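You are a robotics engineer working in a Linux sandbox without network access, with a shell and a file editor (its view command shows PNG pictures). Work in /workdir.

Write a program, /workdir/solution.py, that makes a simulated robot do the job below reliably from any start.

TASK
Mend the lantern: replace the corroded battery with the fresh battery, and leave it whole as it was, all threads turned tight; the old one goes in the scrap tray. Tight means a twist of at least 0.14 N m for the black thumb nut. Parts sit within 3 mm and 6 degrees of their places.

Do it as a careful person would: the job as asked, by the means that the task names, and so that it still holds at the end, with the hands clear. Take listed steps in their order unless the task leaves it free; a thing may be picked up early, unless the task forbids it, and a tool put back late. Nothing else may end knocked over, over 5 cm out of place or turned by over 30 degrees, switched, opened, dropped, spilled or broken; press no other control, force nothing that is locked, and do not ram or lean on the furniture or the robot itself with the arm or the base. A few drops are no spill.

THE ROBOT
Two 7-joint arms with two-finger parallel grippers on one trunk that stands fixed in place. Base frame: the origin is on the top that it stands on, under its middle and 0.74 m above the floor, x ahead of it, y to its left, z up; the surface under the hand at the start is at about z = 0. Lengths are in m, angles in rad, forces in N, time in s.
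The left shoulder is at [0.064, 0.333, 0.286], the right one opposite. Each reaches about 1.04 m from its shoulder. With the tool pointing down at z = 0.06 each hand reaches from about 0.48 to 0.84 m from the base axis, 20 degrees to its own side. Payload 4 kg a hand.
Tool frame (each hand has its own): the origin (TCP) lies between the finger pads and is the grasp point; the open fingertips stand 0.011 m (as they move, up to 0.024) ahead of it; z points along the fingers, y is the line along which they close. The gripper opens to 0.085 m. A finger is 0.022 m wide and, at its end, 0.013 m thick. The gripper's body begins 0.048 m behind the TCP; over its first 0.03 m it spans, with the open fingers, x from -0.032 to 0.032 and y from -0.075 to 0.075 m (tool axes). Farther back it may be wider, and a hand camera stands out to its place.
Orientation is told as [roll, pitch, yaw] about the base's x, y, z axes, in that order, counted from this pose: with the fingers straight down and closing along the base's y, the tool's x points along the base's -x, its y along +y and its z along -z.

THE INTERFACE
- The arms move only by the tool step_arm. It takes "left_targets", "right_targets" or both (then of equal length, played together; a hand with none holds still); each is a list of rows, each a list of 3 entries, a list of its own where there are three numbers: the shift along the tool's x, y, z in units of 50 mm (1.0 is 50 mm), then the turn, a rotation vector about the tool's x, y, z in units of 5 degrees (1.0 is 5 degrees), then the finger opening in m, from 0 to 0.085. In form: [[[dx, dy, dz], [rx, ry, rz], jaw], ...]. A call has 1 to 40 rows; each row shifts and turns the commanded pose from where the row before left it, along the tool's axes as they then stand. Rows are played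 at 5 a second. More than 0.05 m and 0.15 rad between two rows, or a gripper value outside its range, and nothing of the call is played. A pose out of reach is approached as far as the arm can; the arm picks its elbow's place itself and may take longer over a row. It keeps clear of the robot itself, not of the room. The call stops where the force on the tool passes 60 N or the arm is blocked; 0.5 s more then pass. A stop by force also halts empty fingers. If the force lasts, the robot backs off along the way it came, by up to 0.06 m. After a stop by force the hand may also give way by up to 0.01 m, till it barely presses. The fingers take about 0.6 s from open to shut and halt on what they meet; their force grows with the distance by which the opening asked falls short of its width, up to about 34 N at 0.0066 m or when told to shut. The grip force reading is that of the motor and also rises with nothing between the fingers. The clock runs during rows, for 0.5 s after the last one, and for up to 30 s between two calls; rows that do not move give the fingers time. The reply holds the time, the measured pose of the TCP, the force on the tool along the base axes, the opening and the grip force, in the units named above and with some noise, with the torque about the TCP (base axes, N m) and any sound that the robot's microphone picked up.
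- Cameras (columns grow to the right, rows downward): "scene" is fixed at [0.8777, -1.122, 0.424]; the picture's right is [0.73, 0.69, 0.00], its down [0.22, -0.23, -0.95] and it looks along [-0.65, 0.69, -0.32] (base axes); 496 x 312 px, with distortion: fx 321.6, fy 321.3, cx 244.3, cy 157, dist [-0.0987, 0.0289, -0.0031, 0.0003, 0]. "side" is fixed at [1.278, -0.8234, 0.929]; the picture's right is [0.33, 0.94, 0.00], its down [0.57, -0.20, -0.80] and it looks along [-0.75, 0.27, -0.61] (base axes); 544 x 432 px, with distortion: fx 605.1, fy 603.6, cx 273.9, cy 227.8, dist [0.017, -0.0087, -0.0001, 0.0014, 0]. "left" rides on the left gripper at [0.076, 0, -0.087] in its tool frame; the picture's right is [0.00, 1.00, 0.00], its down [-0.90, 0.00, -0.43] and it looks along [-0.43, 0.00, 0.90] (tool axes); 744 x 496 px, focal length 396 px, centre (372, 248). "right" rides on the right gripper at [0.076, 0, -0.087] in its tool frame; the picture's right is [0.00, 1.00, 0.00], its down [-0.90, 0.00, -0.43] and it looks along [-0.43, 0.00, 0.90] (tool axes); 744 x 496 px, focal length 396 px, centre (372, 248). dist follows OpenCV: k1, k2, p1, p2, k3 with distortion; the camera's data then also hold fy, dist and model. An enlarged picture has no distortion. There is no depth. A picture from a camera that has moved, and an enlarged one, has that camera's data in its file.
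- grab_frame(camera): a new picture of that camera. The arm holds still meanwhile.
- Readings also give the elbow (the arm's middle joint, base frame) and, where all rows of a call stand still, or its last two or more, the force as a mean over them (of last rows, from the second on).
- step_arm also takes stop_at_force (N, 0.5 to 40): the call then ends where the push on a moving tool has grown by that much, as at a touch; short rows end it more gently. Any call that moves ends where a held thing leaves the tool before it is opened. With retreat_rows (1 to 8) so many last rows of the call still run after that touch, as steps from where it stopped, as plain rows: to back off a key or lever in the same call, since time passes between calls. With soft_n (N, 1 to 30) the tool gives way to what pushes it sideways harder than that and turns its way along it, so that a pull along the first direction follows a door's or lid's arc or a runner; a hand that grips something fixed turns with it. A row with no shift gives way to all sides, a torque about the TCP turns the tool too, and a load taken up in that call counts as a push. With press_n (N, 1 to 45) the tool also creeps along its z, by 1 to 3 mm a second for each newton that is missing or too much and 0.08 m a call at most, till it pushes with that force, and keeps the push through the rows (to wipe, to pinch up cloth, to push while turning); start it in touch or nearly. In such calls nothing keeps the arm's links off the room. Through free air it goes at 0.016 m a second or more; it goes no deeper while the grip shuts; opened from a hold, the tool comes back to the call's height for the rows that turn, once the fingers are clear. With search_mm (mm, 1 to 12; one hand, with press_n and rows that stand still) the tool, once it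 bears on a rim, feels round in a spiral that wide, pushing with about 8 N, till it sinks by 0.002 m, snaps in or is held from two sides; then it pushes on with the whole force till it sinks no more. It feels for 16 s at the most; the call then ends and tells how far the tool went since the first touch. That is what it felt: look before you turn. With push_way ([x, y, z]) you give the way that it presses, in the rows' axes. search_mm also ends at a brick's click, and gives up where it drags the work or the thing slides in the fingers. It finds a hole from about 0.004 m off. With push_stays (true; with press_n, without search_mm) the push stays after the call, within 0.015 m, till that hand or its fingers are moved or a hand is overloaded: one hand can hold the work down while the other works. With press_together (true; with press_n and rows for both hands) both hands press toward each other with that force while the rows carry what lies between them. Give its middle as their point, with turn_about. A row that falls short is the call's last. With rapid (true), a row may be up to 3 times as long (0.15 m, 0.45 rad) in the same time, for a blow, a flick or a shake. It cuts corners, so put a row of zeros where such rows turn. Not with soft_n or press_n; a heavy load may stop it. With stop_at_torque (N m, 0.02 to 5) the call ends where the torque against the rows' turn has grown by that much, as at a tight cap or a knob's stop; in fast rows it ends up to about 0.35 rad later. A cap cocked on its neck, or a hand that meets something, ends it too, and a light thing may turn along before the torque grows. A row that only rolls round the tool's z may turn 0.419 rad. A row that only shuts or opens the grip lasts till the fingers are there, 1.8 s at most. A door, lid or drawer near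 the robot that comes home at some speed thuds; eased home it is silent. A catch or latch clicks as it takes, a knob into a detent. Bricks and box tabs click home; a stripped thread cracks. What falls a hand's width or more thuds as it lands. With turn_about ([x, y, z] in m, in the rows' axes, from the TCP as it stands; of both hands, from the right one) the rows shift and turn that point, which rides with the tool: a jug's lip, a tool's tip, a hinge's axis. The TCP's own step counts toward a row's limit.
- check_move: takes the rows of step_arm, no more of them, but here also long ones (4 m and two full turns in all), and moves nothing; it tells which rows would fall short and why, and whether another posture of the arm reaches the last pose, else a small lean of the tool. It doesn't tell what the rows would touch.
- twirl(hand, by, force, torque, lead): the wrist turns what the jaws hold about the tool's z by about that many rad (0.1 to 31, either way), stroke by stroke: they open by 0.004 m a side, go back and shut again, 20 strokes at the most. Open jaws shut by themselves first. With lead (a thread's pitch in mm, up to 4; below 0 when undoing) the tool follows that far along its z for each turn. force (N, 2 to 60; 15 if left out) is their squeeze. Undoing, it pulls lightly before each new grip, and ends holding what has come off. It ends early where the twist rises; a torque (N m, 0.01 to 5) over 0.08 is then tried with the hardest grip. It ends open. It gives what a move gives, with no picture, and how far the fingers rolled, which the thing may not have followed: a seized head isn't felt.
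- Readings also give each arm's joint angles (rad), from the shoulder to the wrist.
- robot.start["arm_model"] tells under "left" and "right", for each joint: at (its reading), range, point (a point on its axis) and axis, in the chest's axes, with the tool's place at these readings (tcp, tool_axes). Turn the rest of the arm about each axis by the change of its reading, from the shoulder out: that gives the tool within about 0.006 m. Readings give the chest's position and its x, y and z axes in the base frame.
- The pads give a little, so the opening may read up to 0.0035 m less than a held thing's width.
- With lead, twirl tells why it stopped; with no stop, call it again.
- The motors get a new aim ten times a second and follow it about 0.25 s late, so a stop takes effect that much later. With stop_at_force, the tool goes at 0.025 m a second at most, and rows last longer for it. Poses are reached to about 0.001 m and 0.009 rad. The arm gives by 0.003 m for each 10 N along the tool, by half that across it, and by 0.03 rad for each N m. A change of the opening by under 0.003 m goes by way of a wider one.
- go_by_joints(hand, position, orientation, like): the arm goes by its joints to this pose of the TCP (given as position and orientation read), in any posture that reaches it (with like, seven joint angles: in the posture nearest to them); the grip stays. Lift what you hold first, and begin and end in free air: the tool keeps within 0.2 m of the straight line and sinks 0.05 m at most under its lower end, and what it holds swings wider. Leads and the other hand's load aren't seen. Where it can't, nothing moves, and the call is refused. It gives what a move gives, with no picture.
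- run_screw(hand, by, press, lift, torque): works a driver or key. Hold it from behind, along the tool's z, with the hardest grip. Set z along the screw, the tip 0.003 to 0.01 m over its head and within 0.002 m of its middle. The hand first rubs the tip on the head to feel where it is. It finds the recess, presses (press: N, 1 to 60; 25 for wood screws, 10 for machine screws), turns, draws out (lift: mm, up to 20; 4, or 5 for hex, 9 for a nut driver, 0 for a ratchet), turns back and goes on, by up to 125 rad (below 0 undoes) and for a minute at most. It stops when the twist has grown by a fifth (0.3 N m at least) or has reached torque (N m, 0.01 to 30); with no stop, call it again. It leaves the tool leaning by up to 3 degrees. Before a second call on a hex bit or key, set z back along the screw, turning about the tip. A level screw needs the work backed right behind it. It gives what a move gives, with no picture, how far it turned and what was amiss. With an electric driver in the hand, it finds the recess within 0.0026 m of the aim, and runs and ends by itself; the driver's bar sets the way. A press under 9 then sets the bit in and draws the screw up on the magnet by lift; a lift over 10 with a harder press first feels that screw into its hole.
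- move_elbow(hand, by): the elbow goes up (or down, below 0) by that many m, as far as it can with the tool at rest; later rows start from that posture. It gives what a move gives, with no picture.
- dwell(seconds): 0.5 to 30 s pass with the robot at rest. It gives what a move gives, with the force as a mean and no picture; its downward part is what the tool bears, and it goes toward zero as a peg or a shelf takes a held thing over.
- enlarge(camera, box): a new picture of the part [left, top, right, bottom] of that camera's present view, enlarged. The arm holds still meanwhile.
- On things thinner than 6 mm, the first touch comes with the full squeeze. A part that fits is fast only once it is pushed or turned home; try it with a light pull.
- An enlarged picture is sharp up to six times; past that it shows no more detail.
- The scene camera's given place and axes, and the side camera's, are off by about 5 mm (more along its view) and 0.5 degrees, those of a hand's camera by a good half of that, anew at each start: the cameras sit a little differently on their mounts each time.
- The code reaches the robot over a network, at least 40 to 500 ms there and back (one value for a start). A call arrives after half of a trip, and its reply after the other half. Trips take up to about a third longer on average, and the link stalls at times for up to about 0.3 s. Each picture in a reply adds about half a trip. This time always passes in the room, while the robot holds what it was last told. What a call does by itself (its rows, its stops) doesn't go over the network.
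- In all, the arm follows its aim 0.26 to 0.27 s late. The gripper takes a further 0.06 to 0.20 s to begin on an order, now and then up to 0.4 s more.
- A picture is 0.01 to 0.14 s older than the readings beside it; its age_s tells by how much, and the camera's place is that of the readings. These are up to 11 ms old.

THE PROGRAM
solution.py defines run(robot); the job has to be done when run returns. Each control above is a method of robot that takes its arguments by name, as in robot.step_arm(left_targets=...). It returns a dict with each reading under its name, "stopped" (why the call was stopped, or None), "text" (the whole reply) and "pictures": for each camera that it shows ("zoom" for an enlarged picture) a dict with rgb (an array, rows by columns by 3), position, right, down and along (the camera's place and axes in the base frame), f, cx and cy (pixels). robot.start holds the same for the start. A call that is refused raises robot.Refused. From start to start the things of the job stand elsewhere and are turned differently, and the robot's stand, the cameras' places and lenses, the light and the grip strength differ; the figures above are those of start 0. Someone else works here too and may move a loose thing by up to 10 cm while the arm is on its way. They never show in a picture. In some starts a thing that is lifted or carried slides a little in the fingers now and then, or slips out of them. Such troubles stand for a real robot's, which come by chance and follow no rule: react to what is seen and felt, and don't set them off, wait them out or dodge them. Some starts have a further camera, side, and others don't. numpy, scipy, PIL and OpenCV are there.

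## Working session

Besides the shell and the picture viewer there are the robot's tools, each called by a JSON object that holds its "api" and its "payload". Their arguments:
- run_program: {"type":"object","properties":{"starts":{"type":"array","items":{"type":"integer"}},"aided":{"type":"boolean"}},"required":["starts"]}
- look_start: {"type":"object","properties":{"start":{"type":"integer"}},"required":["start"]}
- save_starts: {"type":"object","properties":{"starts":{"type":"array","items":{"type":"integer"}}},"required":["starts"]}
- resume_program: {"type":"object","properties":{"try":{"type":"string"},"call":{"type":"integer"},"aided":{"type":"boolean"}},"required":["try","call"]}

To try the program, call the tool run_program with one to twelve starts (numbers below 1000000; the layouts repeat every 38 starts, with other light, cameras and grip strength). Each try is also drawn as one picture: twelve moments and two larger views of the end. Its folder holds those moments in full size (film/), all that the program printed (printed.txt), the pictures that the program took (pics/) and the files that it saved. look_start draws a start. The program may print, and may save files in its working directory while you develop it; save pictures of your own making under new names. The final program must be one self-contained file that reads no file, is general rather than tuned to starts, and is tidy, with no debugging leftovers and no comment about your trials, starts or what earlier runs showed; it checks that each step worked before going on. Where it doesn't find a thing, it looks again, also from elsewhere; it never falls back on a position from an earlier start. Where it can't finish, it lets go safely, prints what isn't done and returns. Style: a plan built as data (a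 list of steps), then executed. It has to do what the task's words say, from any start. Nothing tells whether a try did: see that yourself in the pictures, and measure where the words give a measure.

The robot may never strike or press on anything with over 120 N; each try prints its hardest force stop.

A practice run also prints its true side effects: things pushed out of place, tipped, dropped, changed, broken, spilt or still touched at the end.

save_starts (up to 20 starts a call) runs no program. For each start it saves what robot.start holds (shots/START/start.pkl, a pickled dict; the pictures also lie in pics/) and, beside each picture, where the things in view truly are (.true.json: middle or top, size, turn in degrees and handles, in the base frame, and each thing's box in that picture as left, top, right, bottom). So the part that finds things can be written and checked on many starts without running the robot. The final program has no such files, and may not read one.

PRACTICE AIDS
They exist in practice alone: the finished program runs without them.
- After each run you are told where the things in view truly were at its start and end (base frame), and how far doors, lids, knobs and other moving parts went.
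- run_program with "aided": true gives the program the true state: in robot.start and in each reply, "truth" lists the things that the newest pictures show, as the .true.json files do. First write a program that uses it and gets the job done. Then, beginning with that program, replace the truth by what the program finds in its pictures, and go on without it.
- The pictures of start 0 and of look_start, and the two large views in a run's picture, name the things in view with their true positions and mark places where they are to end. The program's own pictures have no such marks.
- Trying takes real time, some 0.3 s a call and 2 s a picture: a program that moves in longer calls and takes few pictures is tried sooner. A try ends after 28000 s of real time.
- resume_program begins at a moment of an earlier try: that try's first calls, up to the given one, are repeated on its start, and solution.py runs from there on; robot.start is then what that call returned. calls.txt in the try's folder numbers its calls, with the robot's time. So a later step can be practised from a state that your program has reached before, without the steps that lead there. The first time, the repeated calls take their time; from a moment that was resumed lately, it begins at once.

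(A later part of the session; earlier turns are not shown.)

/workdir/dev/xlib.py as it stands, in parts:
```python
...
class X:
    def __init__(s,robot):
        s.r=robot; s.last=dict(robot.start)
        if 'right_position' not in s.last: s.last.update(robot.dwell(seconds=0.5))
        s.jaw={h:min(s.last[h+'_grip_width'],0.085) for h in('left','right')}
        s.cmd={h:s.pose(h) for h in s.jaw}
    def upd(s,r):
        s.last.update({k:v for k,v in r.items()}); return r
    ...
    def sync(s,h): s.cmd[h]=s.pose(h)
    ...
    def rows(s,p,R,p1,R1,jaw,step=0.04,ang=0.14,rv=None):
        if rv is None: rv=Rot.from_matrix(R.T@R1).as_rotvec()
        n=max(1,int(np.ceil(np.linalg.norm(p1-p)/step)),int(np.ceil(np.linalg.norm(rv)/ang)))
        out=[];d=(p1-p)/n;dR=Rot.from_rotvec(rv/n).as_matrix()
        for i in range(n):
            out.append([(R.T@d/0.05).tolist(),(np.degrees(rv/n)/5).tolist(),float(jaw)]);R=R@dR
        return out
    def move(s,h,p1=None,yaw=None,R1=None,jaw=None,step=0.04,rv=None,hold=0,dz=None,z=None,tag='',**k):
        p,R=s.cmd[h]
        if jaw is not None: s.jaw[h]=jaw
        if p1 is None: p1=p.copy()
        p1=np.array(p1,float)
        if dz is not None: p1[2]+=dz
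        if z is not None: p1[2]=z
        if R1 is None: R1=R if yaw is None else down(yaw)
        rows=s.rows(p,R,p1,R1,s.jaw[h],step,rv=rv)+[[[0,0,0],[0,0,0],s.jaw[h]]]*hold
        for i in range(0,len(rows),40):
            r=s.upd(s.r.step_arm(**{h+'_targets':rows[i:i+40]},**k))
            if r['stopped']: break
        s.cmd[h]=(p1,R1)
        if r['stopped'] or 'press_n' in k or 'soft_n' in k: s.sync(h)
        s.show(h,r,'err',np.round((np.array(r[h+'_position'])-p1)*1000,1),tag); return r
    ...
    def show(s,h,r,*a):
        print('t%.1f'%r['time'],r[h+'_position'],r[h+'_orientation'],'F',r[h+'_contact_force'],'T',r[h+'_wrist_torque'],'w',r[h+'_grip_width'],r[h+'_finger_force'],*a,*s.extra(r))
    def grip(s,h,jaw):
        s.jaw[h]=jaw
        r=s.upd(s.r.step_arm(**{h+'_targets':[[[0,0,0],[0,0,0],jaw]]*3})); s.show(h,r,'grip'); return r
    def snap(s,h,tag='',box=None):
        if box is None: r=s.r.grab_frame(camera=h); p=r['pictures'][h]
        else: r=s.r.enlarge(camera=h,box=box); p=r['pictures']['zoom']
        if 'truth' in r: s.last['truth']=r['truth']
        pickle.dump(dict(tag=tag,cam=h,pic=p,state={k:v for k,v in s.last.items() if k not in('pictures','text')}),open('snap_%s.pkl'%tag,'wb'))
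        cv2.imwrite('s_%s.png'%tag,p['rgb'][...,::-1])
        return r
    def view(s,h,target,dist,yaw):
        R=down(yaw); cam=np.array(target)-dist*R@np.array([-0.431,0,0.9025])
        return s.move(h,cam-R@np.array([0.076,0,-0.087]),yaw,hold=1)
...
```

View /workdir/pics/t.png

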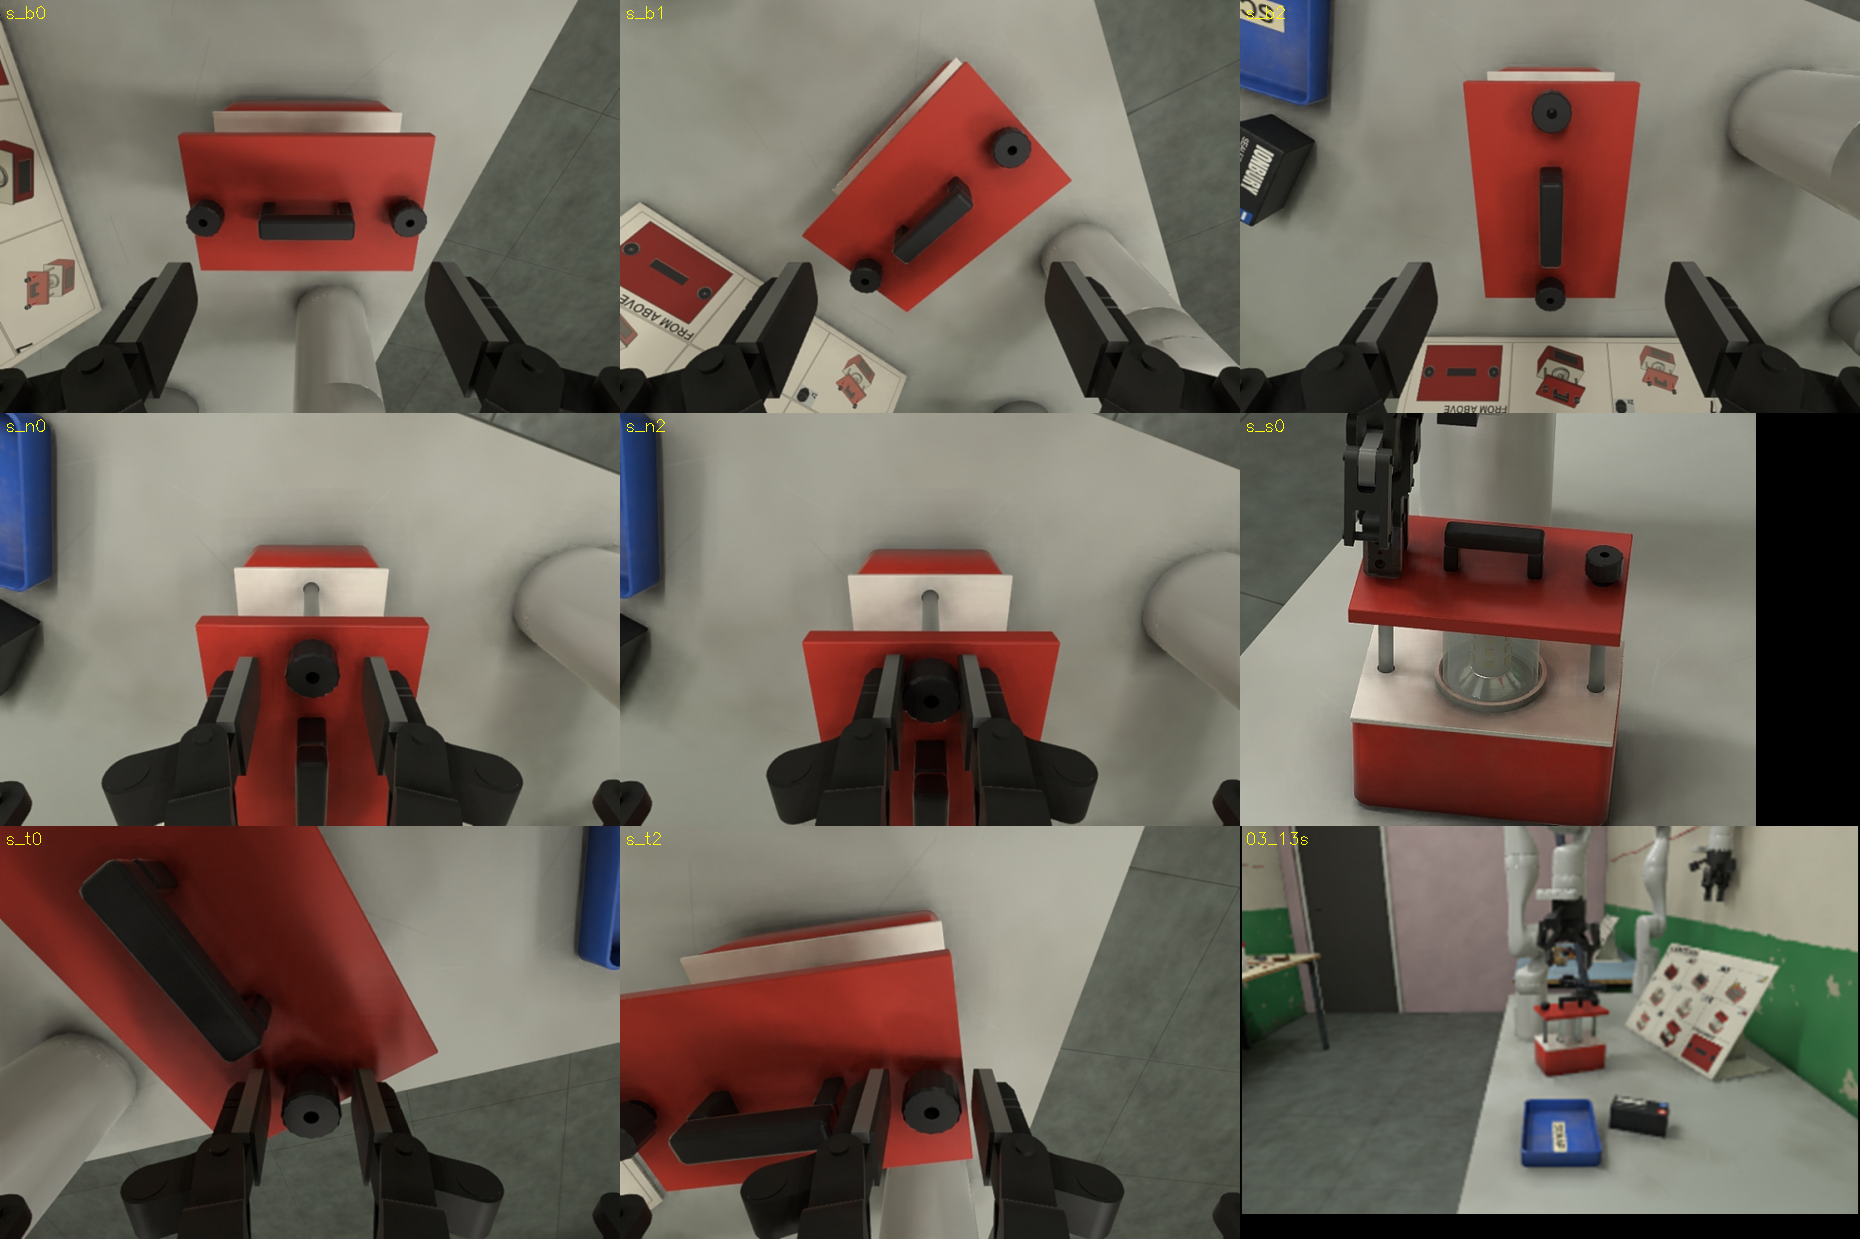

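```bash
cd /workdir; cat > dev/geo.py <<'E'
import numpy as np, cv2, pickle, json, glob
def project(pic,P):
    d=np.asarray(P,float)-pic['position']
    z=d@pic['along']; zz=np.maximum(z,1e-3)
    x=d@pic['right']/zz; y=d@pic['down']/zz
    ok=z>0.02
    if 'dist' in pic:
        k1,k2,p1,p2,k3=pic['dist']; r2=x*x+y*y; ok&=r2<1.6
        k=1+r2*(k1+r2*(k2+r2*k3))
        x,y=x*k+2*p1*x*y+p2*(r2+2*x*x),y*k+p1*(r2+2*y*y)+2*p2*x*y
    u=pic['f']*x+pic['cx']; v=pic.get('fy',pic['f'])*y+pic['cy']
    return np.stack([np.where(ok,u,-1e4),np.where(ok,v,-1e4)],-1)
def load(s): return pickle.load(open(f'/workdir/shots/{s}/start.pkl','rb'))
def truth(s):
    T={}
    for f in sorted(glob.glob(f'/workdir/shots/{s}/pics/*.true.json')):
        for t in json.load(open(f))['things']: T[t['name']]=t
    return T
def ortho(pic,z=0,ext=1.3,res=0.005):
    g=np.arange(ext,-ext,-res); X,Y=np.meshgrid(g,g,indexing='ij')
    uv=project(pic,np.stack([X,Y,np.full_like(X,z)],-1)).astype(np.float32)
    return cv2.remap(pic['rgb'],uv[...,0],uv[...,1],cv2.INTER_LINEAR)
E
cat > dev/o1.py <<'E'
from geo import *
import sys
ims=[]
for s in map(int,sys.argv[1:]):
    st=load(s)
    for c in ('scene','side'):
        im=ortho(st['pictures'][c],res=0.008)[...,::-1].copy()
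        P=lambda x,y:(int((1.3-y)/0.008),int((1.3-x)/0.008))
        for p in [(0,0),(.06,.33),(.06,-.33)]: cv2.circle(im,P(*p),5,(0,255,255),1)
        cv2.putText(im,f'{s} {c}',(5,20),0,0.6,(0,255,255),1); ims.append(im)
cv2.imwrite('/workdir/pics/t.png',np.vstack([np.hstack(ims[i:i+6]) for i in range(0,len(ims),6)]))
E
cd dev; python3 o1.py 0 1 3 11 14 19 20 21 24 25 33 34
```

```text
(no output)
```

View /workdir/pics/t.png

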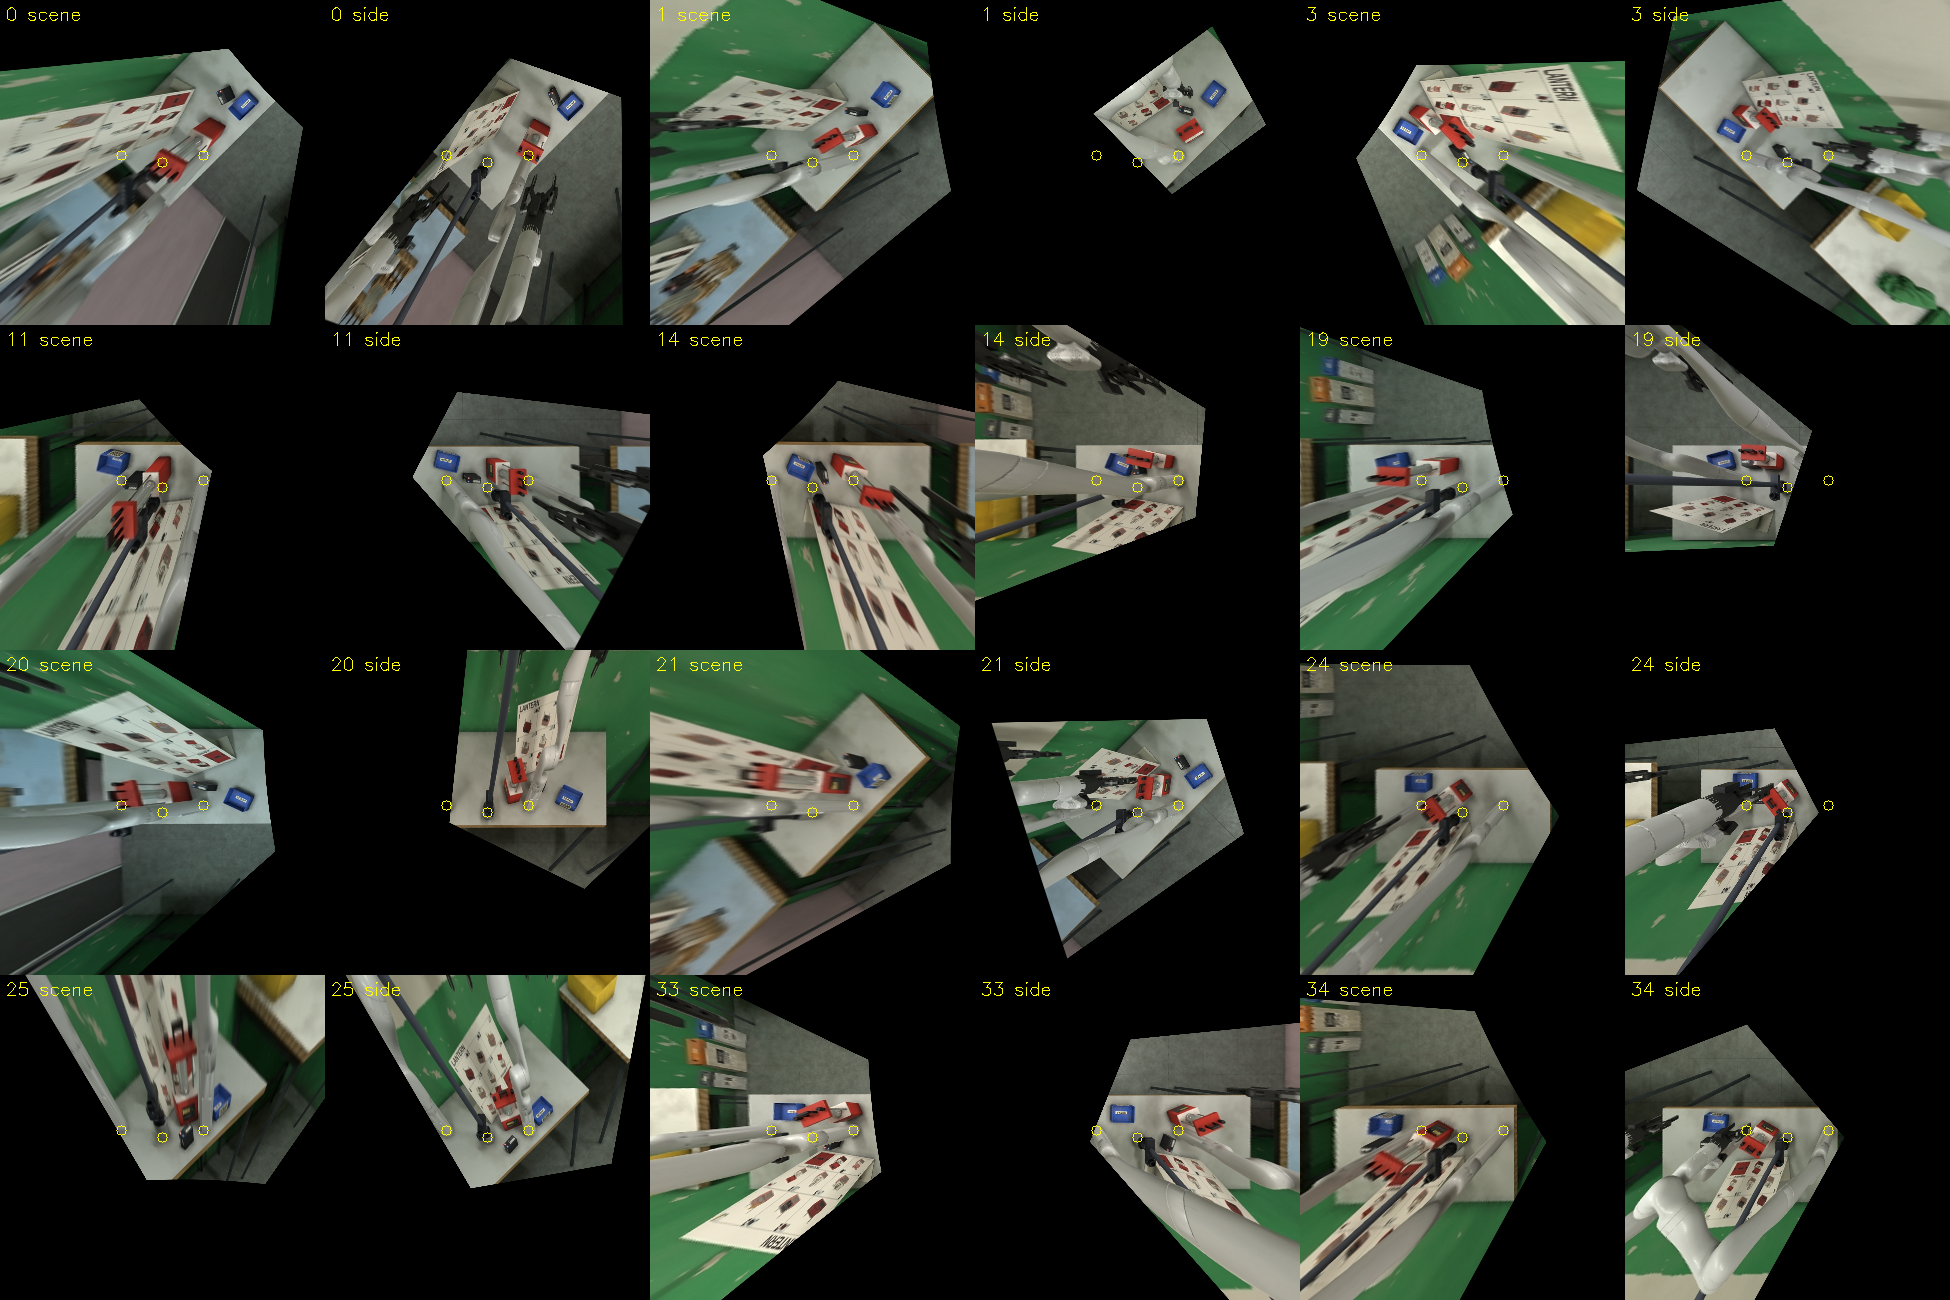

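```bash
cd /workdir; cat > dev/x3.py <<'E'
def roll(a,dz,jaw):
    n=int(np.ceil(abs(a)/0.41))
    return [[[0,0,-dz/n/0.05],[0,0,-np.degrees(a/n)/5],jaw]]*n
def still(jaw,n=1): return [[[0,0,0],[0,0,0],jaw]]*n
def up(d,jaw): return [[[0,0,-d/0.05],[0,0,0],jaw]]
def play(x,h,rows,tag='',**k):
    t0=time.time()
    r=x.upd(x.r.step_arm(**{h+'_targets':rows},**k))
    p,R=x.cmd[h]; p=p.copy()
    for d,w,j in rows:
        p+=R@np.array(d)*0.05; R=R@Rot.from_rotvec(np.radians(np.array(w)*5.)).as_matrix()
    x.cmd[h]=(p,R); x.jaw[h]=rows[-1][2]
    if r['stopped']: x.sync(h)
    x.show(h,r,'err',np.round((np.array(r[h+'_position'])-p)*1000,1),tag,'real %.1f'%(time.time()-t0)); return r
def turn_to(x,h,y0,y1):
    play(x,h,roll(y1-y0,0,x.jaw[h]))
def unscrew(x,h,N,tag):
    x.move(h,[N[0],N[1],0.22],jaw=0.036,hold=1)
    x.move(h,z=0.177,hold=1)
    A=5.0;G=0.018
    for i in range(16):
        r=play(x,h,still(G)+roll(A,0.0008*A/6.283,G)+up(0.0012,G)+still(G,3),'stroke %d'%i)
        if i%3==0: x.snap('side',tag+'s%d'%i,[250,175,350,250]); x.truth('nut','body')
        if r[h+'_contact_force'][2]>-1.5:
            r=play(x,h,up(0.0015,G)+still(G,3),'pull more')
            if r[h+'_contact_force'][2]>-2: break
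            play(x,h,up(-0.0015,G))
        play(x,h,up(-0.0012,G)+still(0.032)+roll(-A,0,0.032))
    x.move(h,dz=0.03,hold=1); x.snap(h,tag+'off'); x.snap('side',tag+'soff',[250,175,350,250]); x.truth('nut','body')
    play(x,h,roll(-A,0,G))
def put(x,h,p,z,jaw):
    x.move(h,[p[0],p[1],x.cmd[h][0][2]])
    x.move(h,z=z+0.012)
    x.move(h,z=z-0.005,stop_at_force=3,step=0.003)
    x.grip(h,jaw); x.move(h,dz=0.05)
def run(robot):
    x=X(robot); h='right'; T0=time.time(); print('start',T0)
    L=np.array([0.278,-0.412,0.152]); a=np.radians(-118); ex=np.array([np.cos(a),np.sin(a),0]); ey=np.array([-np.sin(a),np.cos(a),0])
    x.move(h,[0.3,-0.47,0.3],0.3)
    for k,s in enumerate((1,-1)):
        unscrew(x,h,L+s*0.064*ex,'n%d'%k)
        x.move(h,z=0.24)
        put(x,h,[0.22-0.05*k,-0.58+0.03*k],0.025,0.04)
        x.snap(h,'n%dpark'%k); x.truth('nut')
        x.move(h,z=0.24)
    x.move(h,[0.3,-0.45,0.3],a+np.pi)
    x.view(h,L,0.2,a+np.pi); x.snap(h,'nonuts')
    print('end',time.time(),time.time()-T0)
E
cat dev/xlib.py dev/x3.py > solution.py
```

```text
(no output)
```

{"api": "run_program", "payload": {"starts": [0,38], "aided": true}}

```text
start 0: the program ran to its end; ended at 169 s after 60 calls; force stops 0; side effects: none; picture: runs/007_start0/film.png
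truly, at the start (base frame, m): red lantern body middle [0.278, -0.412, 0.08], turned -118.0 degrees; fresh battery middle [0.553, -0.535, 0.024], turned 24.0 degrees; white lamp deck middle [0.278, -0.412, 0.101], turned -118.0 degrees; clear lantern globe middle [0.278, -0.412, 0.107], turned -118.0 degrees; red lantern hood middle [0.278, -0.412, 0.159], turned -118.0 degrees; black thumb nut middle [0.308, -0.356, 0.161], turned -118.0 degrees; black thumb nut middle [0.248, -0.468, 0.161], turned -118.0 degrees; scrap top [0.467, -0.662, 0.004], turned -46.0 degrees; leaflet middle [0.443, -0.074, 0.133], turned -29.0 degrees; scrap tray middle [0.467, -0.662, 0.016], turned -46.0 degrees
truly, at the end (base frame, m): red lantern body middle [0.277, -0.412, 0.08], turned -117.0 degrees; fresh battery middle [0.553, -0.535, 0.024], turned 24.0 degrees; white lamp deck middle [0.277, -0.412, 0.101], turned -117.0 degrees; clear lantern globe middle [0.277, -0.412, 0.107], turned -117.0 degrees; red lantern hood middle [0.277, -0.412, 0.159], turned -117.0 degrees; black thumb nut middle [0.306, -0.355, 0.161], turned -117.0 degrees; black thumb nut middle [0.223, -0.583, 0.009], turned 105.0 degrees; scrap top [0.467, -0.662, 0.004], turned -46.0 degrees; leaflet middle [0.443, -0.074, 0.133], turned -29.0 degrees
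3 0.1 err [ -0.4   1.4 175.9] stroke 0 real 3.7
   TRUE red lantern body [0.277, -0.412, 0.08] [0.156, 0.1, 0.159] -117.0 0 [0.0, 0.159] 
   TRUE black thumb nut [0.306, -0.355, 0.161] [0.022, 0.022, 0.018] -117.0 0 [0.152, 0.17] 
   TRUE black thumb nut [0.223, -0.583, 0.009] [0.022, 0.022, 0.018] 105.0 0 [0.0, 0.018] 
t144.7 [0.3079, -0.3549, 0.3557] [-0.006, -0.014, -0.976] F [-0.2, 0.1, -0.4] T [-0.02, 0.01, -0.02] w 0.0183 0.1 err [-1.000e-01  6.000e-01  1.754e+02] pull more real 1.0
t145.8 [0.3073, -0.3556, 0.3863] [-0.006, -0.015, -0.976] F [-0.2, -0.1, -0.3] T [0.02, 0.02, 0.0] w 0.0183 0.0 err [-7.00e-01 -1.00e-01  1.76e+02] 
   TRUE red lantern body [0.277, -0.412, 0.08] [0.156, 0.1, 0.159] -117.0 0 [0.0, 0.159] 
   TRUE black thumb nut [0.306, -0.355, 0.161] [0.022, 0.022, 0.018] -117.0 0 [0.152, 0.17] 
   TRUE black thumb nut [0.223, -0.583, 0.009] [0.022, 0.022, 0.018] 105.0 0 [0.0, 0.018] 
t151.5 [0.3066, -0.3543, 0.3857] [-0.018, 0.0, 0.301] F [-0.9, 0.3, -0.5] T [-0.08, 0.05, 0.03] w 0.0183 0.1 err [ -1.4   1.2 175.4]  real 4.0
t152.4 [0.3054, -0.3549, 0.4172] [-0.019, -0.002, 0.304] F [0.2, -0.7, 0.3] T [-0.01, 0.02, 0.0] w 0.0183 0.0 err [ -2.6   0.6 177.2] 
t155.1 [0.1692, -0.5478, 0.4167] [-0.014, -0.003, 0.305] F [-0.1, 0.3, -0.3] T [-0.02, 0.03, -0.02] w 0.0183 0.0 err [ -0.8   2.2 176.7] 
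t157.8 [0.1688, -0.5521, 0.2135] [-0.014, -0.003, 0.305] F [-0.2, 0.2, 0.5] T [-0.03, -0.03, -0.01] w 0.0183 0.1 err [ -1.2  -2.1 176.5] 
t159.8 [0.1716, -0.5529, 0.1981] [-0.014, -0.005, 0.305] F [-1.3, -0.2, 0.2] T [0.0, -0.01, 0.05] w 0.0183 0.0 err [  1.6  -2.9 178.1] 
t161.5 [0.1713, -0.5532, 0.1982] [-0.014, -0.003, 0.305] F [-0.2, -0.4, 0.1] T [0.01, 0.0, 0.06] w 0.0401 0.0 grip
t162.7 [0.1715, -0.551, 0.2465] [-0.016, -0.003, 0.305] F [-0.8, -0.4, -0.4] T [0.01, -0.02, -0.01] w 0.0401 0.1 err [  1.5  -1.  176.5] 
   TRUE black thumb nut [0.306, -0.355, 0.161] [0.022, 0.022, 0.018] -117.0 0 [0.152, 0.17] 
   TRUE black thumb nut [0.223, -0.583, 0.009] [0.022, 0.022, 0.018] 105.0 0 [0.0, 0.018] 
t164.8 [0.1687, -0.5501, 0.415] [-0.016, -0.003, 0.305] F [-0.2, -0.1, -0.5] T [0.01, -0.01, 0.02] w 0.0401 0.1 err [-1.30e+00 -1.00e-01  1.75e+02] 
t166.8 [0.2976, -0.4492, 0.4767] [-0.012, 0.014, 1.087] F [-0.1, 0.0, 0.0] T [0.0, 0.0, -0.01] w 0.0401 0.0 err [ -2.4   0.8 176.7] 
t168.1 [0.2699, -0.4198, 0.42] [-0.014, 0.011, 1.084] F [-0.1, 0.1, 0.3] T [0.03, -0.02, 0.01] w 0.0401 0.1 err [ -3.3   1.2 174.5] 
end 1797841597.8139818 243.0013234615326

start 38: the program ran to its end; ended at 167 s after 64 calls; force stops 0; side effects: none; picture: runs/007_start38/film.png
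truly, at the start (base frame, m): red lantern body middle [0.278, -0.412, 0.08], turned -118.0 degrees; fresh battery middle [0.553, -0.535, 0.024], turned 24.0 degrees; white lamp deck middle [0.278, -0.412, 0.101], turned -118.0 degrees; clear lantern globe middle [0.278, -0.412, 0.107], turned -118.0 degrees; red lantern hood middle [0.278, -0.412, 0.159], turned -118.0 degrees; black thumb nut middle [0.308, -0.356, 0.161], turned -118.0 degrees; black thumb nut middle [0.248, -0.468, 0.161], turned -118.0 degrees; scrap top [0.467, -0.662, 0.004], turned -46.0 degrees; leaflet middle [0.443, -0.074, 0.133], turned -29.0 degrees; scrap tray middle [0.467, -0.662, 0.016], turned -46.0 degrees
truly, at the end (base frame, m): red lantern body middle [0.277, -0.411, 0.08], turned -117.0 degrees; fresh battery middle [0.553, -0.535, 0.024], turned 24.0 degrees; white lamp deck middle [0.277, -0.411, 0.101], turned -117.0 degrees; clear lantern globe middle [0.277, -0.411, 0.107], turned -117.0 degrees; red lantern hood middle [0.277, -0.411, 0.159], turned -117.0 degrees; black thumb nut middle [0.307, -0.354, 0.161], turned -117.0 degrees; black thumb nut middle [0.219, -0.582, 0.009], turned 104.0 degrees; scrap top [0.467, -0.662, 0.004], turned -46.0 degrees; leaflet middle [0.443, -0.074, 0.133], turned -29.0 degrees
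0.1] T [0.01, -0.01, 0.02] w 0.0184 0.1 err [  1.2   0.7 178.8] stroke 0 real 3.8
   TRUE red lantern body [0.277, -0.411, 0.08] [0.156, 0.1, 0.159] -117.0 0 [0.0, 0.159] 
   TRUE black thumb nut [0.307, -0.354, 0.161] [0.022, 0.022, 0.018] -117.0 0 [0.152, 0.17] 
   TRUE black thumb nut [0.219, -0.582, 0.009] [0.022, 0.022, 0.018] 104.0 0 [0.0, 0.018] 
t144.6 [0.3092, -0.3549, 0.3589] [-0.003, -0.007, -0.977] F [0.4, 0.8, 0.2] T [0.01, 0.0, -0.02] w 0.0184 0.1 err [  1.2   0.6 178.6] pull more real 1.1
t145.6 [0.3079, -0.3555, 0.3887] [-0.002, -0.007, -0.977] F [0.6, 0.7, -0.1] T [0.0, 0.02, -0.03] w 0.0184 0.1 err [-1.000e-01 -0.000e+00  1.784e+02] 
   TRUE red lantern body [0.277, -0.411, 0.08] [0.156, 0.1, 0.159] -117.0 0 [0.0, 0.159] 
   TRUE black thumb nut [0.307, -0.354, 0.161] [0.022, 0.022, 0.018] -117.0 0 [0.152, 0.17] 
   TRUE black thumb nut [0.219, -0.582, 0.009] [0.022, 0.022, 0.018] 104.0 0 [0.0, 0.018] 
t150.8 [0.3086, -0.3549, 0.3887] [-0.011, 0.002, 0.295] F [0.5, 0.3, -0.1] T [0.02, 0.02, 0.01] w 0.0184 0.1 err [  0.6   0.6 178.4]  real 3.4
t151.7 [0.3087, -0.3539, 0.4179] [-0.01, 0.0, 0.302] F [0.2, 0.5, -0.3] T [-0.02, -0.01, -0.02] w 0.0184 0.1 err [  0.7   1.6 177.9] 
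t154.3 [0.1709, -0.5496, 0.4195] [-0.009, 0.0, 0.302] F [0.5, -0.5, -0.1] T [-0.01, 0.01, -0.03] w 0.0184 0.2 err [  0.9   0.4 179.5] 
t156.9 [0.1713, -0.5527, 0.2147] [-0.009, 0.0, 0.302] F [-0.6, -0.5, 0.2] T [-0.05, -0.02, 0.0] w 0.0184 0.1 err [  1.3  -2.7 177.7] 
t158.8 [0.1719, -0.5519, 0.1995] [-0.009, 0.0, 0.302] F [1.2, 0.8, 0.8] T [-0.03, 0.01, 0.03] w 0.0184 0.0 err [  1.9  -1.9 179.5] 
t160.2 [0.1718, -0.5518, 0.1996] [-0.009, 0.0, 0.302] F [-0.4, -0.9, 0.0] T [-0.07, 0.01, -0.02] w 0.0408 0.0 grip
t161.4 [0.1702, -0.5506, 0.2516] [-0.01, 0.0, 0.302] F [0.3, -0.4, -0.7] T [-0.02, 0.0, 0.04] w 0.0408 0.1 err [  0.2  -0.6 181.6] 
   TRUE black thumb nut [0.307, -0.354, 0.161] [0.022, 0.022, 0.018] -117.0 0 [0.152, 0.17] 
   TRUE black thumb nut [0.219, -0.582, 0.009] [0.022, 0.022, 0.018] 104.0 0 [0.0, 0.018] 
t163.2 [0.1706, -0.5479, 0.4213] [-0.012, 0.0, 0.302] F [0.0, -0.5, 1.2] T [0.0, -0.01, -0.04] w 0.0408 0.1 err [  0.6   2.1 181.3] 
t165.1 [0.301, -0.4498, 0.4816] [-0.007, 0.008, 1.082] F [0.7, -0.4, -0.1] T [-0.02, 0.0, 0.04] w 0.0408 0.1 err [  1.    0.2 181.6] 
t166.3 [0.275, -0.4211, 0.4253] [-0.009, 0.007, 1.089] F [0.9, 0.2, 0.0] T [-0.02, -0.01, 0.02] w 0.0408 0.0 err [ 1.800e+00 -1.000e-01  1.798e+02] 
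end 1797841606.775551 252.07003211975098
```

```bash
cd /workdir; ls runs; grep -h '^start\|^end' runs/*/printed.txt; cut -c1-260 runs/007_start0/printed.txt | head -75
```

```text
003_start17
004_start17
005_start0
006_start0
007_start0
007_start38
start 1797841354.8126588
end 1797841597.8139818 243.0013234615326
start 1797841354.70552
end 1797841606.775551 252.07003211975098
start 1797841354.8126588
t1.7 [0.3005, -0.4704, 0.297] [-0.005, 0.002, 0.305] F [0.4, 0.8, 0.8] T [0.03, 0.02, -0.02] w 0.0853 0.1 err [ 0.5 -0.4 -3. ] 
t3.8 [0.2476, -0.4704, 0.2207] [0.002, 0.003, 0.297] F [-0.2, -0.6, -0.1] T [-0.02, 0.0, 0.01] w 0.0362 0.1 err [-0.4 -1.9  0.7] 
t5.1 [0.2466, -0.4684, 0.1761] [0.004, 0.003, 0.297] F [0.0, 0.9, 0.6] T [-0.02, -0.01, 0.01] w 0.0362 0.0 err [-1.4  0.1 -0.9] 
t12.3 [0.248, -0.4692, 0.1769] [0.002, 0.003, -0.981] F [-1.2, -0.7, -4.3] T [0.01, 0.0, 0.02] w 0.0213 12.3 err [ 0.  -0.7 -1.9] stroke 0 real 18.4
   TRUE red lantern body [0.278, -0.413, 0.08] [0.156, 0.1, 0.159] -118.0 0 [0.0, 0.159] 
   TRUE black thumb nut [0.308, -0.356, 0.161] [0.022, 0.022, 0.018] -118.0 0 [0.152, 0.17] 
   TRUE black thumb nut [0.249, -0.47, 0.162] [0.022, 0.022, 0.018] 168.0 0 [0.153, 0.171] 
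t19.1 [0.2475, -0.4681, 0.1764] [-0.002, 0.002, 0.3] F [-0.3, -0.4, 0.4] T [0.02, 0.01, 0.0] w 0.0314 0.2 err [-0.5  0.4 -1.2]  real 6.0
t26.4 [0.2479, -0.4684, 0.1771] [-0.001, 0.001, -0.981] F [-0.4, 0.1, -3.8] T [0.02, -0.04, 0.05] w 0.0219 13.3 err [-0.1  0.1 -2.4] stroke 1 real 17.5
t32.9 [0.2474, -0.4679, 0.1761] [0.0, 0.0, 0.295] F [0.0, 0.2, -0.9] T [-0.05, -0.02, 0.05] w 0.0319 0.0 err [-0.6  0.6 -2.2]  real 7.5
t39.9 [0.2468, -0.4686, 0.177] [-0.002, 0.0, -0.981] F [0.7, -0.4, -2.6] T [-0.01, 0.03, 0.03] w 0.0213 12.6 err [-1.2 -0.1 -3.1] stroke 2 real 19.0
t46.4 [0.2479, -0.4681, 0.1775] [-0.003, 0.0, 0.297] F [0.3, -0.2, -0.4] T [0.0, 0.0, -0.03] w 0.0315 0.0 err [-0.1  0.4 -1.4]  real 7.0
t53.4 [0.2484, -0.4698, 0.1785] [0.002, -0.003, -0.982] F [0.3, -0.1, 0.3] T [-0.02, -0.04, -0.03] w 0.0224 12.7 err [ 0.4 -1.3 -2.2] stroke 3 real 13.9
   TRUE red lantern body [0.277, -0.412, 0.08] [0.156, 0.1, 0.159] -118.0 0 [0.0, 0.159] 
   TRUE black thumb nut [0.307, -0.355, 0.161] [0.022, 0.022, 0.018] -118.0 0 [0.152, 0.17] 
   TRUE black thumb nut [0.248, -0.469, 0.164] [0.022, 0.022, 0.018] -52.0 0 [0.155, 0.173] 
t55.3 [0.2484, -0.4697, 0.1785] [0.002, -0.003, -0.982] F [0.0, -0.5, -3.8] T [-0.01, -0.02, 0.02] w 0.0224 12.7 err [ 0.4 -1.2 -3.7] pull more real 3.0
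t56.2 [0.2484, -0.4698, 0.1785] [0.002, -0.003, -0.982] F [-1.3, 0.0, 2.2] T [0.04, -0.01, -0.01] w 0.0224 12.9 err [ 0.4 -1.3 -2.2]  real 1.5
t62.7 [0.2474, -0.4688, 0.1767] [0.0, -0.002, 0.295] F [0.1, -0.2, -0.1] T [-0.02, 0.0, -0.03] w 0.0321 0.0 err [-0.6 -0.3 -2.8]  real 5.4
t69.9 [0.2488, -0.4692, 0.1775] [0.004, 0.0, -0.981] F [-0.4, 1.7, 0.7] T [0.03, 0.02, 0.0] w 0.0216 12.7 err [ 0.8 -0.7 -3.9] stroke 4 real 14.3
t71.5 [0.2489, -0.4692, 0.1775] [0.004, -0.002, -0.983] F [-0.4, 0.5, -3.0] T [-0.05, 0.01, 0.02] w 0.0216 13.4 err [ 0.9 -0.7 -5.4] pull more real 3.3
t72.4 [0.2487, -0.4691, 0.1775] [0.004, -0.002, -0.983] F [1.1, -2.2, 1.2] T [-0.01, 0.05, 0.0] w 0.0216 12.9 err [ 0.7 -0.6 -3.9]  real 1.9
t78.8 [0.2487, -0.469, 0.1763] [-0.002, -0.004, 0.302] F [0.5, -0.6, -0.5] T [-0.02, -0.02, -0.01] w 0.0316 0.0 err [ 0.7 -0.5 -3.9]  real 7.2
t85.8 [0.2473, -0.4688, 0.1771] [0.0, -0.003, -0.986] F [0.1, -0.1, -3.1] T [-0.01, 0.02, 0.04] w 0.0214 12.7 err [-0.7 -0.3 -4.9] stroke 5 real 13.2
t92.3 [0.2485, -0.4678, 0.1768] [-0.002, -0.003, 0.297] F [0.6, 0.1, -0.7] T [0.02, 0.03, 0.01] w 0.0316 0.1 err [ 0.5  0.7 -4. ]  real 6.7
t99.3 [0.2483, -0.4682, 0.1774] [0.002, -0.002, -0.983] F [-0.4, -0.4, -0.1] T [0.02, 0.02, 0.0] w 0.0216 12.6 err [ 0.3  0.3 -5.3] stroke 6 real 12.2
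   TRUE red lantern body [0.277, -0.411, 0.08] [0.156, 0.1, 0.159] -118.0 0 [0.0, 0.159] 
   TRUE black thumb nut [0.307, -0.354, 0.161] [0.022, 0.022, 0.018] -118.0 0 [0.152, 0.17] 
   TRUE black thumb nut [0.248, -0.467, 0.166] [0.022, 0.022, 0.018] 88.0 0 [0.157, 0.175] 
t101.2 [0.2489, -0.4688, 0.1775] [0.002, -0.002, -0.983] F [-0.4, -0.1, -5.8] T [0.01, 0.01, 0.02] w 0.0216 12.6 err [ 0.9 -0.3 -6.7] pull more real 2.5
t102.1 [0.249, -0.469, 0.1774] [0.002, -0.002, -0.983] F [-0.5, -0.2, 0.3] T [-0.01, 0.04, 0.02] w 0.0216 12.7 err [ 1.  -0.5 -5.3]  real 1.6
t108.5 [0.2483, -0.469, 0.1764] [-0.005, 0.002, 0.295] F [0.0, -0.3, -0.2] T [-0.01, 0.02, 0.01] w 0.0319 0.0 err [ 0.3 -0.5 -5.1]  real 5.0
t115.6 [0.2478, -0.4685, 0.1781] [0.003, 0.0, -0.983] F [-0.8, -0.1, -0.6] T [-0.02, 0.02, -0.02] w 0.0214 13.0 err [-0.2  0.  -5.2] stroke 7 real 13.9
t117.1 [0.248, -0.4682, 0.1793] [0.004, 0.0, -0.984] F [-0.1, -0.4, 0.1] T [-0.01, 0.0, -0.02] w 0.0214 13.6 err [ 0.   0.3 -5.5] pull more real 2.8
t118.2 [0.2478, -0.4684, 0.2091] [0.003, 0.0, -0.982] F [-0.2, 0.3, 0.0] T [0.04, 0.0, -0.01] w 0.0214 13.2 err [-0.2  0.1 -5.7] 
   TRUE red lantern body [0.277, -0.412, 0.08] [0.156, 0.1, 0.159] -117.0 0 [0.0, 0.159] 
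   TRUE black thumb nut [0.306, -0.355, 0.161] [0.022, 0.022, 0.018] -117.0 0 [0.152, 0.17] 
   TRUE black thumb nut [0.248, -0.469, 0.198] [0.022, 0.022, 0.018] 16.0 0 [0.189, 0.207] 
t123.8 [0.2482, -0.4693, 0.2097] [-0.002, 0.0, 0.296] F [-0.1, 0.4, -0.2] T [0.06, 0.02, 0.02] w 0.0214 13.0 err [ 0.2 -0.8 -5.1]  real 5.8
t124.7 [0.2477, -0.4689, 0.2341] [0.0, 0.0, 0.302] F [-0.1, -0.4, -0.4] T [0.02, -0.01, -0.01] w 0.0214 13.4 err [-0.3 -0.4 -5.9] 
t126.2 [0.2216, -0.5798, 0.2347] [-0.002, -0.002, 0.302] F [-0.2, 0.1, 0.6] T [-0.01, 0.01, 0.0] w 0.0214 13.2 err [ 1.6  0.2 -5.3] 
t127.3 [0.2212, -0.5797, 0.2008] [-0.005, 0.003, 0.302] F [0.3, -1.4, 0.1] T [0.01, 0.02, 0.01] w 0.0214 13.1 err [  1.2   0.3 163.8]  right hand out of reach, approached as far as the arm can: row 2 (row 2: joint 1 at its end (1 is at the shoulder); short by 
t128.4 [0.2225, -0.582, 0.1988] [-0.014, 0.0, 0.302] F [0.9, 0.6, 0.3] T [-0.01, 0.0, 0.01] w 0.0214 13.2 err [  2.5  -2.  178.8]  right hand out of reach, approached as far as the arm can: row 2 (row 2: joint 1 at its end (1 is at the shoulder); short by 0.00
t130.0 [0.2225, -0.5819, 0.1988] [-0.014, 0.0, 0.302] F [-0.5, 0.3, 0.8] T [-0.01, 0.03, 0.0] w 0.0405 0.2 grip
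t131.1 [0.2206, -0.5812, 0.2501] [-0.016, -0.002, 0.302] F [-0.5, 1.0, 0.4] T [-0.03, 0.02, -0.01] w 0.0405 0.1 err [  0.6  -1.2 180.1] 
   TRUE black thumb nut [0.306, -0.355, 0.161] [0.022, 0.022, 0.018] -117.0 0 [0.152, 0.17] 
   TRUE black thumb nut [0.223, -0.583, 0.009] [0.022, 0.022, 0.018] 105.0 0 [0.0, 0.018] 
t133.3 [0.2212, -0.5764, 0.4197] [-0.014, 0.0, 0.302] F [0.3, 0.1, 0.0] T [0.0, -0.03, 0.0] w 0.0405 0.1 err [  1.2   3.6 179.7] 
t135.6 [0.3081, -0.3549, 0.3994] [-0.014, 0.0, 0.302] F [-0.1, -1.1, 0.0] T [0.02, -0.01, 0.02] w 0.0365 0.2 err [1.000e-01 6.000e-01 1.794e+02] 
t136.9 [0.3069, -0.3549, 0.3532] [-0.014, 0.0, 0.302] F [0.5, -0.6, 0.1] T [0.01, -0.01, 0.0] w 0.0365 0.1 err [ -1.1   0.6 176.2] 
t142.8 [0.3076, -0.3541, 0.3547] [-0.006, -0.014, -0.976] F [-0.1, 0.2, -0.5] T [-0.01, -0.04, -0.04] w 0.0183 0.1 err [ -0.4   1.4 175.9] stroke 0 real 3.7
   TRUE red lantern body [0.277, -0.412, 0.08] [0.156, 0.1, 0.159] -117.0 0 [0.0, 0.159] 
   TRUE black thumb nut [0.306, -0.355, 0.161] [0.022, 0.022, 0.018] -117.0 0 [0.152, 0.17] 
   TRUE black thumb nut [0.223, -0.583, 0.009] [0.022, 0.022, 0.018] 105.0 0 [0.0, 0.018] 
t144.7 [0.3079, -0.3549, 0.3557] [-0.006, -0.014, -0.976] F [-0.2, 0.1, -0.4] T [-0.02, 0.01, -0.02] w 0.0183 0.1 err [-1.000e-01  6.000e-01  1.754e+02] pull more real 1.0
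t145.8 [0.3073, -0.3556, 0.3863] [-0.006, -0.015, -0.976] F [-0.2, -0.1, -0.3] T [0.02, 0.02, 0.0] w 0.0183 0.0 err [-7.00e-01 -1.00e-01  1.76e+02] 
   TRUE red lantern body [0.277, -0.412, 0.08] [0.156, 0.1, 0.159] -117.0 0 [0.0, 0.159] 
   TRUE black thumb nut [0.306, -0.355, 0.161] [0.022, 0.022, 0.018] -117.0 0 [0.152, 0.17] 
   TRUE black thumb nut [0.223, -0.583, 0.009] [0.022, 0.022, 0.018] 105.0 0 [0.0, 0.018] 
t151.5 [0.3066, -0.3543, 0.3857] [-0.018, 0.0, 0.301] F [-0.9, 0.3, -0.5] T [-0.08, 0.05, 0.03] w 0.0183 0.1 err [ -1.4   1.2 175.4]  real 4.0
t152.4 [0.3054, -0.3549, 0.4172] [-0.019, -0.002, 0.304] F [0.2, -0.7, 0.3] T [-0.01, 0.02, 0.0] w 0.0183 0.0 err [ -2.6   0.6 177.2] 
t155.1 [0.1692, -0.5478, 0.4167] [-0.014, -0.003, 0.305] F [-0.1, 0.3, -0.3] T [-0.02, 0.03, -0.02] w 0.0183 0.0 err [ -0.8   2.2 176.7] 
t157.8 [0.1688, -0.5521, 0.2135] [-0.014, -0.003, 0.305] F [-0.2, 0.2, 0.5] T [-0.03, -0.03, -0.01] w 0.0183 0.1 err [ -1.2  -2.1 176.5] 
t159.8 [0.1716, -0.5529, 0.1981] [-0.014, -0.005, 0.305] F [-1.3, -0.2, 0.2] T [0.0, -0.01, 0.05] w 0.0183 0.0 err [  1.6  -2.9 178.1] 
t161.5 [0.1713, -0.5532, 0.1982] [-0.014, -0.003, 0.305] F [-0.2, -0.4, 0.1] T [0.01, 0.0, 0.06] w 0.0401 0.0 grip
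t162.7 [0.1715, -0.551, 0.2465] [-0.016, -0.003, 0.305] F [-0.8, -0.4, -0.4] T [0.01, -0.02, -0.01] w 0.0401 0.1 err [  1.5  -1.  176.5] 
   TRUE black thumb nut [0.306, -0.355, 0.161] [0.022, 0.022, 0.018] -117.0 0 [0.152, 0.17] 
   TRUE black thumb nut [0.223, -0.583, 0.009] [0.022, 0.022, 0.018] 105.0 0 [0.0, 0.018] 
t164.8 [0.1687, -0.5501, 0.415] [-0.016, -0.003, 0.305] F [-0.2, -0.1, -0.5] T [0.01, -0.01, 0.02] w 0.0401 0.1 err [-1.30e+00 -1.00e-01  1.75e+02] 
t166.8 [0.2976, -0.4492, 0.4767] [-0.012, 0.014, 1.087] F [-0.1, 0.0, 0.0] T [0.0, 0.0, -0.01] w 0.0401 0.0 err [ -2.4   0.8 176.7] 
t168.1 [0.2699, -0.4198, 0.42] [-0.014, 0.011, 1.084] F [-0.1, 0.1, 0.3] T [0.03, -0.02, 0.01] w 0.0401 0.1 err [ -3.3   1.2 174.5] 
end 1797841597.8139818 243.0013234615326
```

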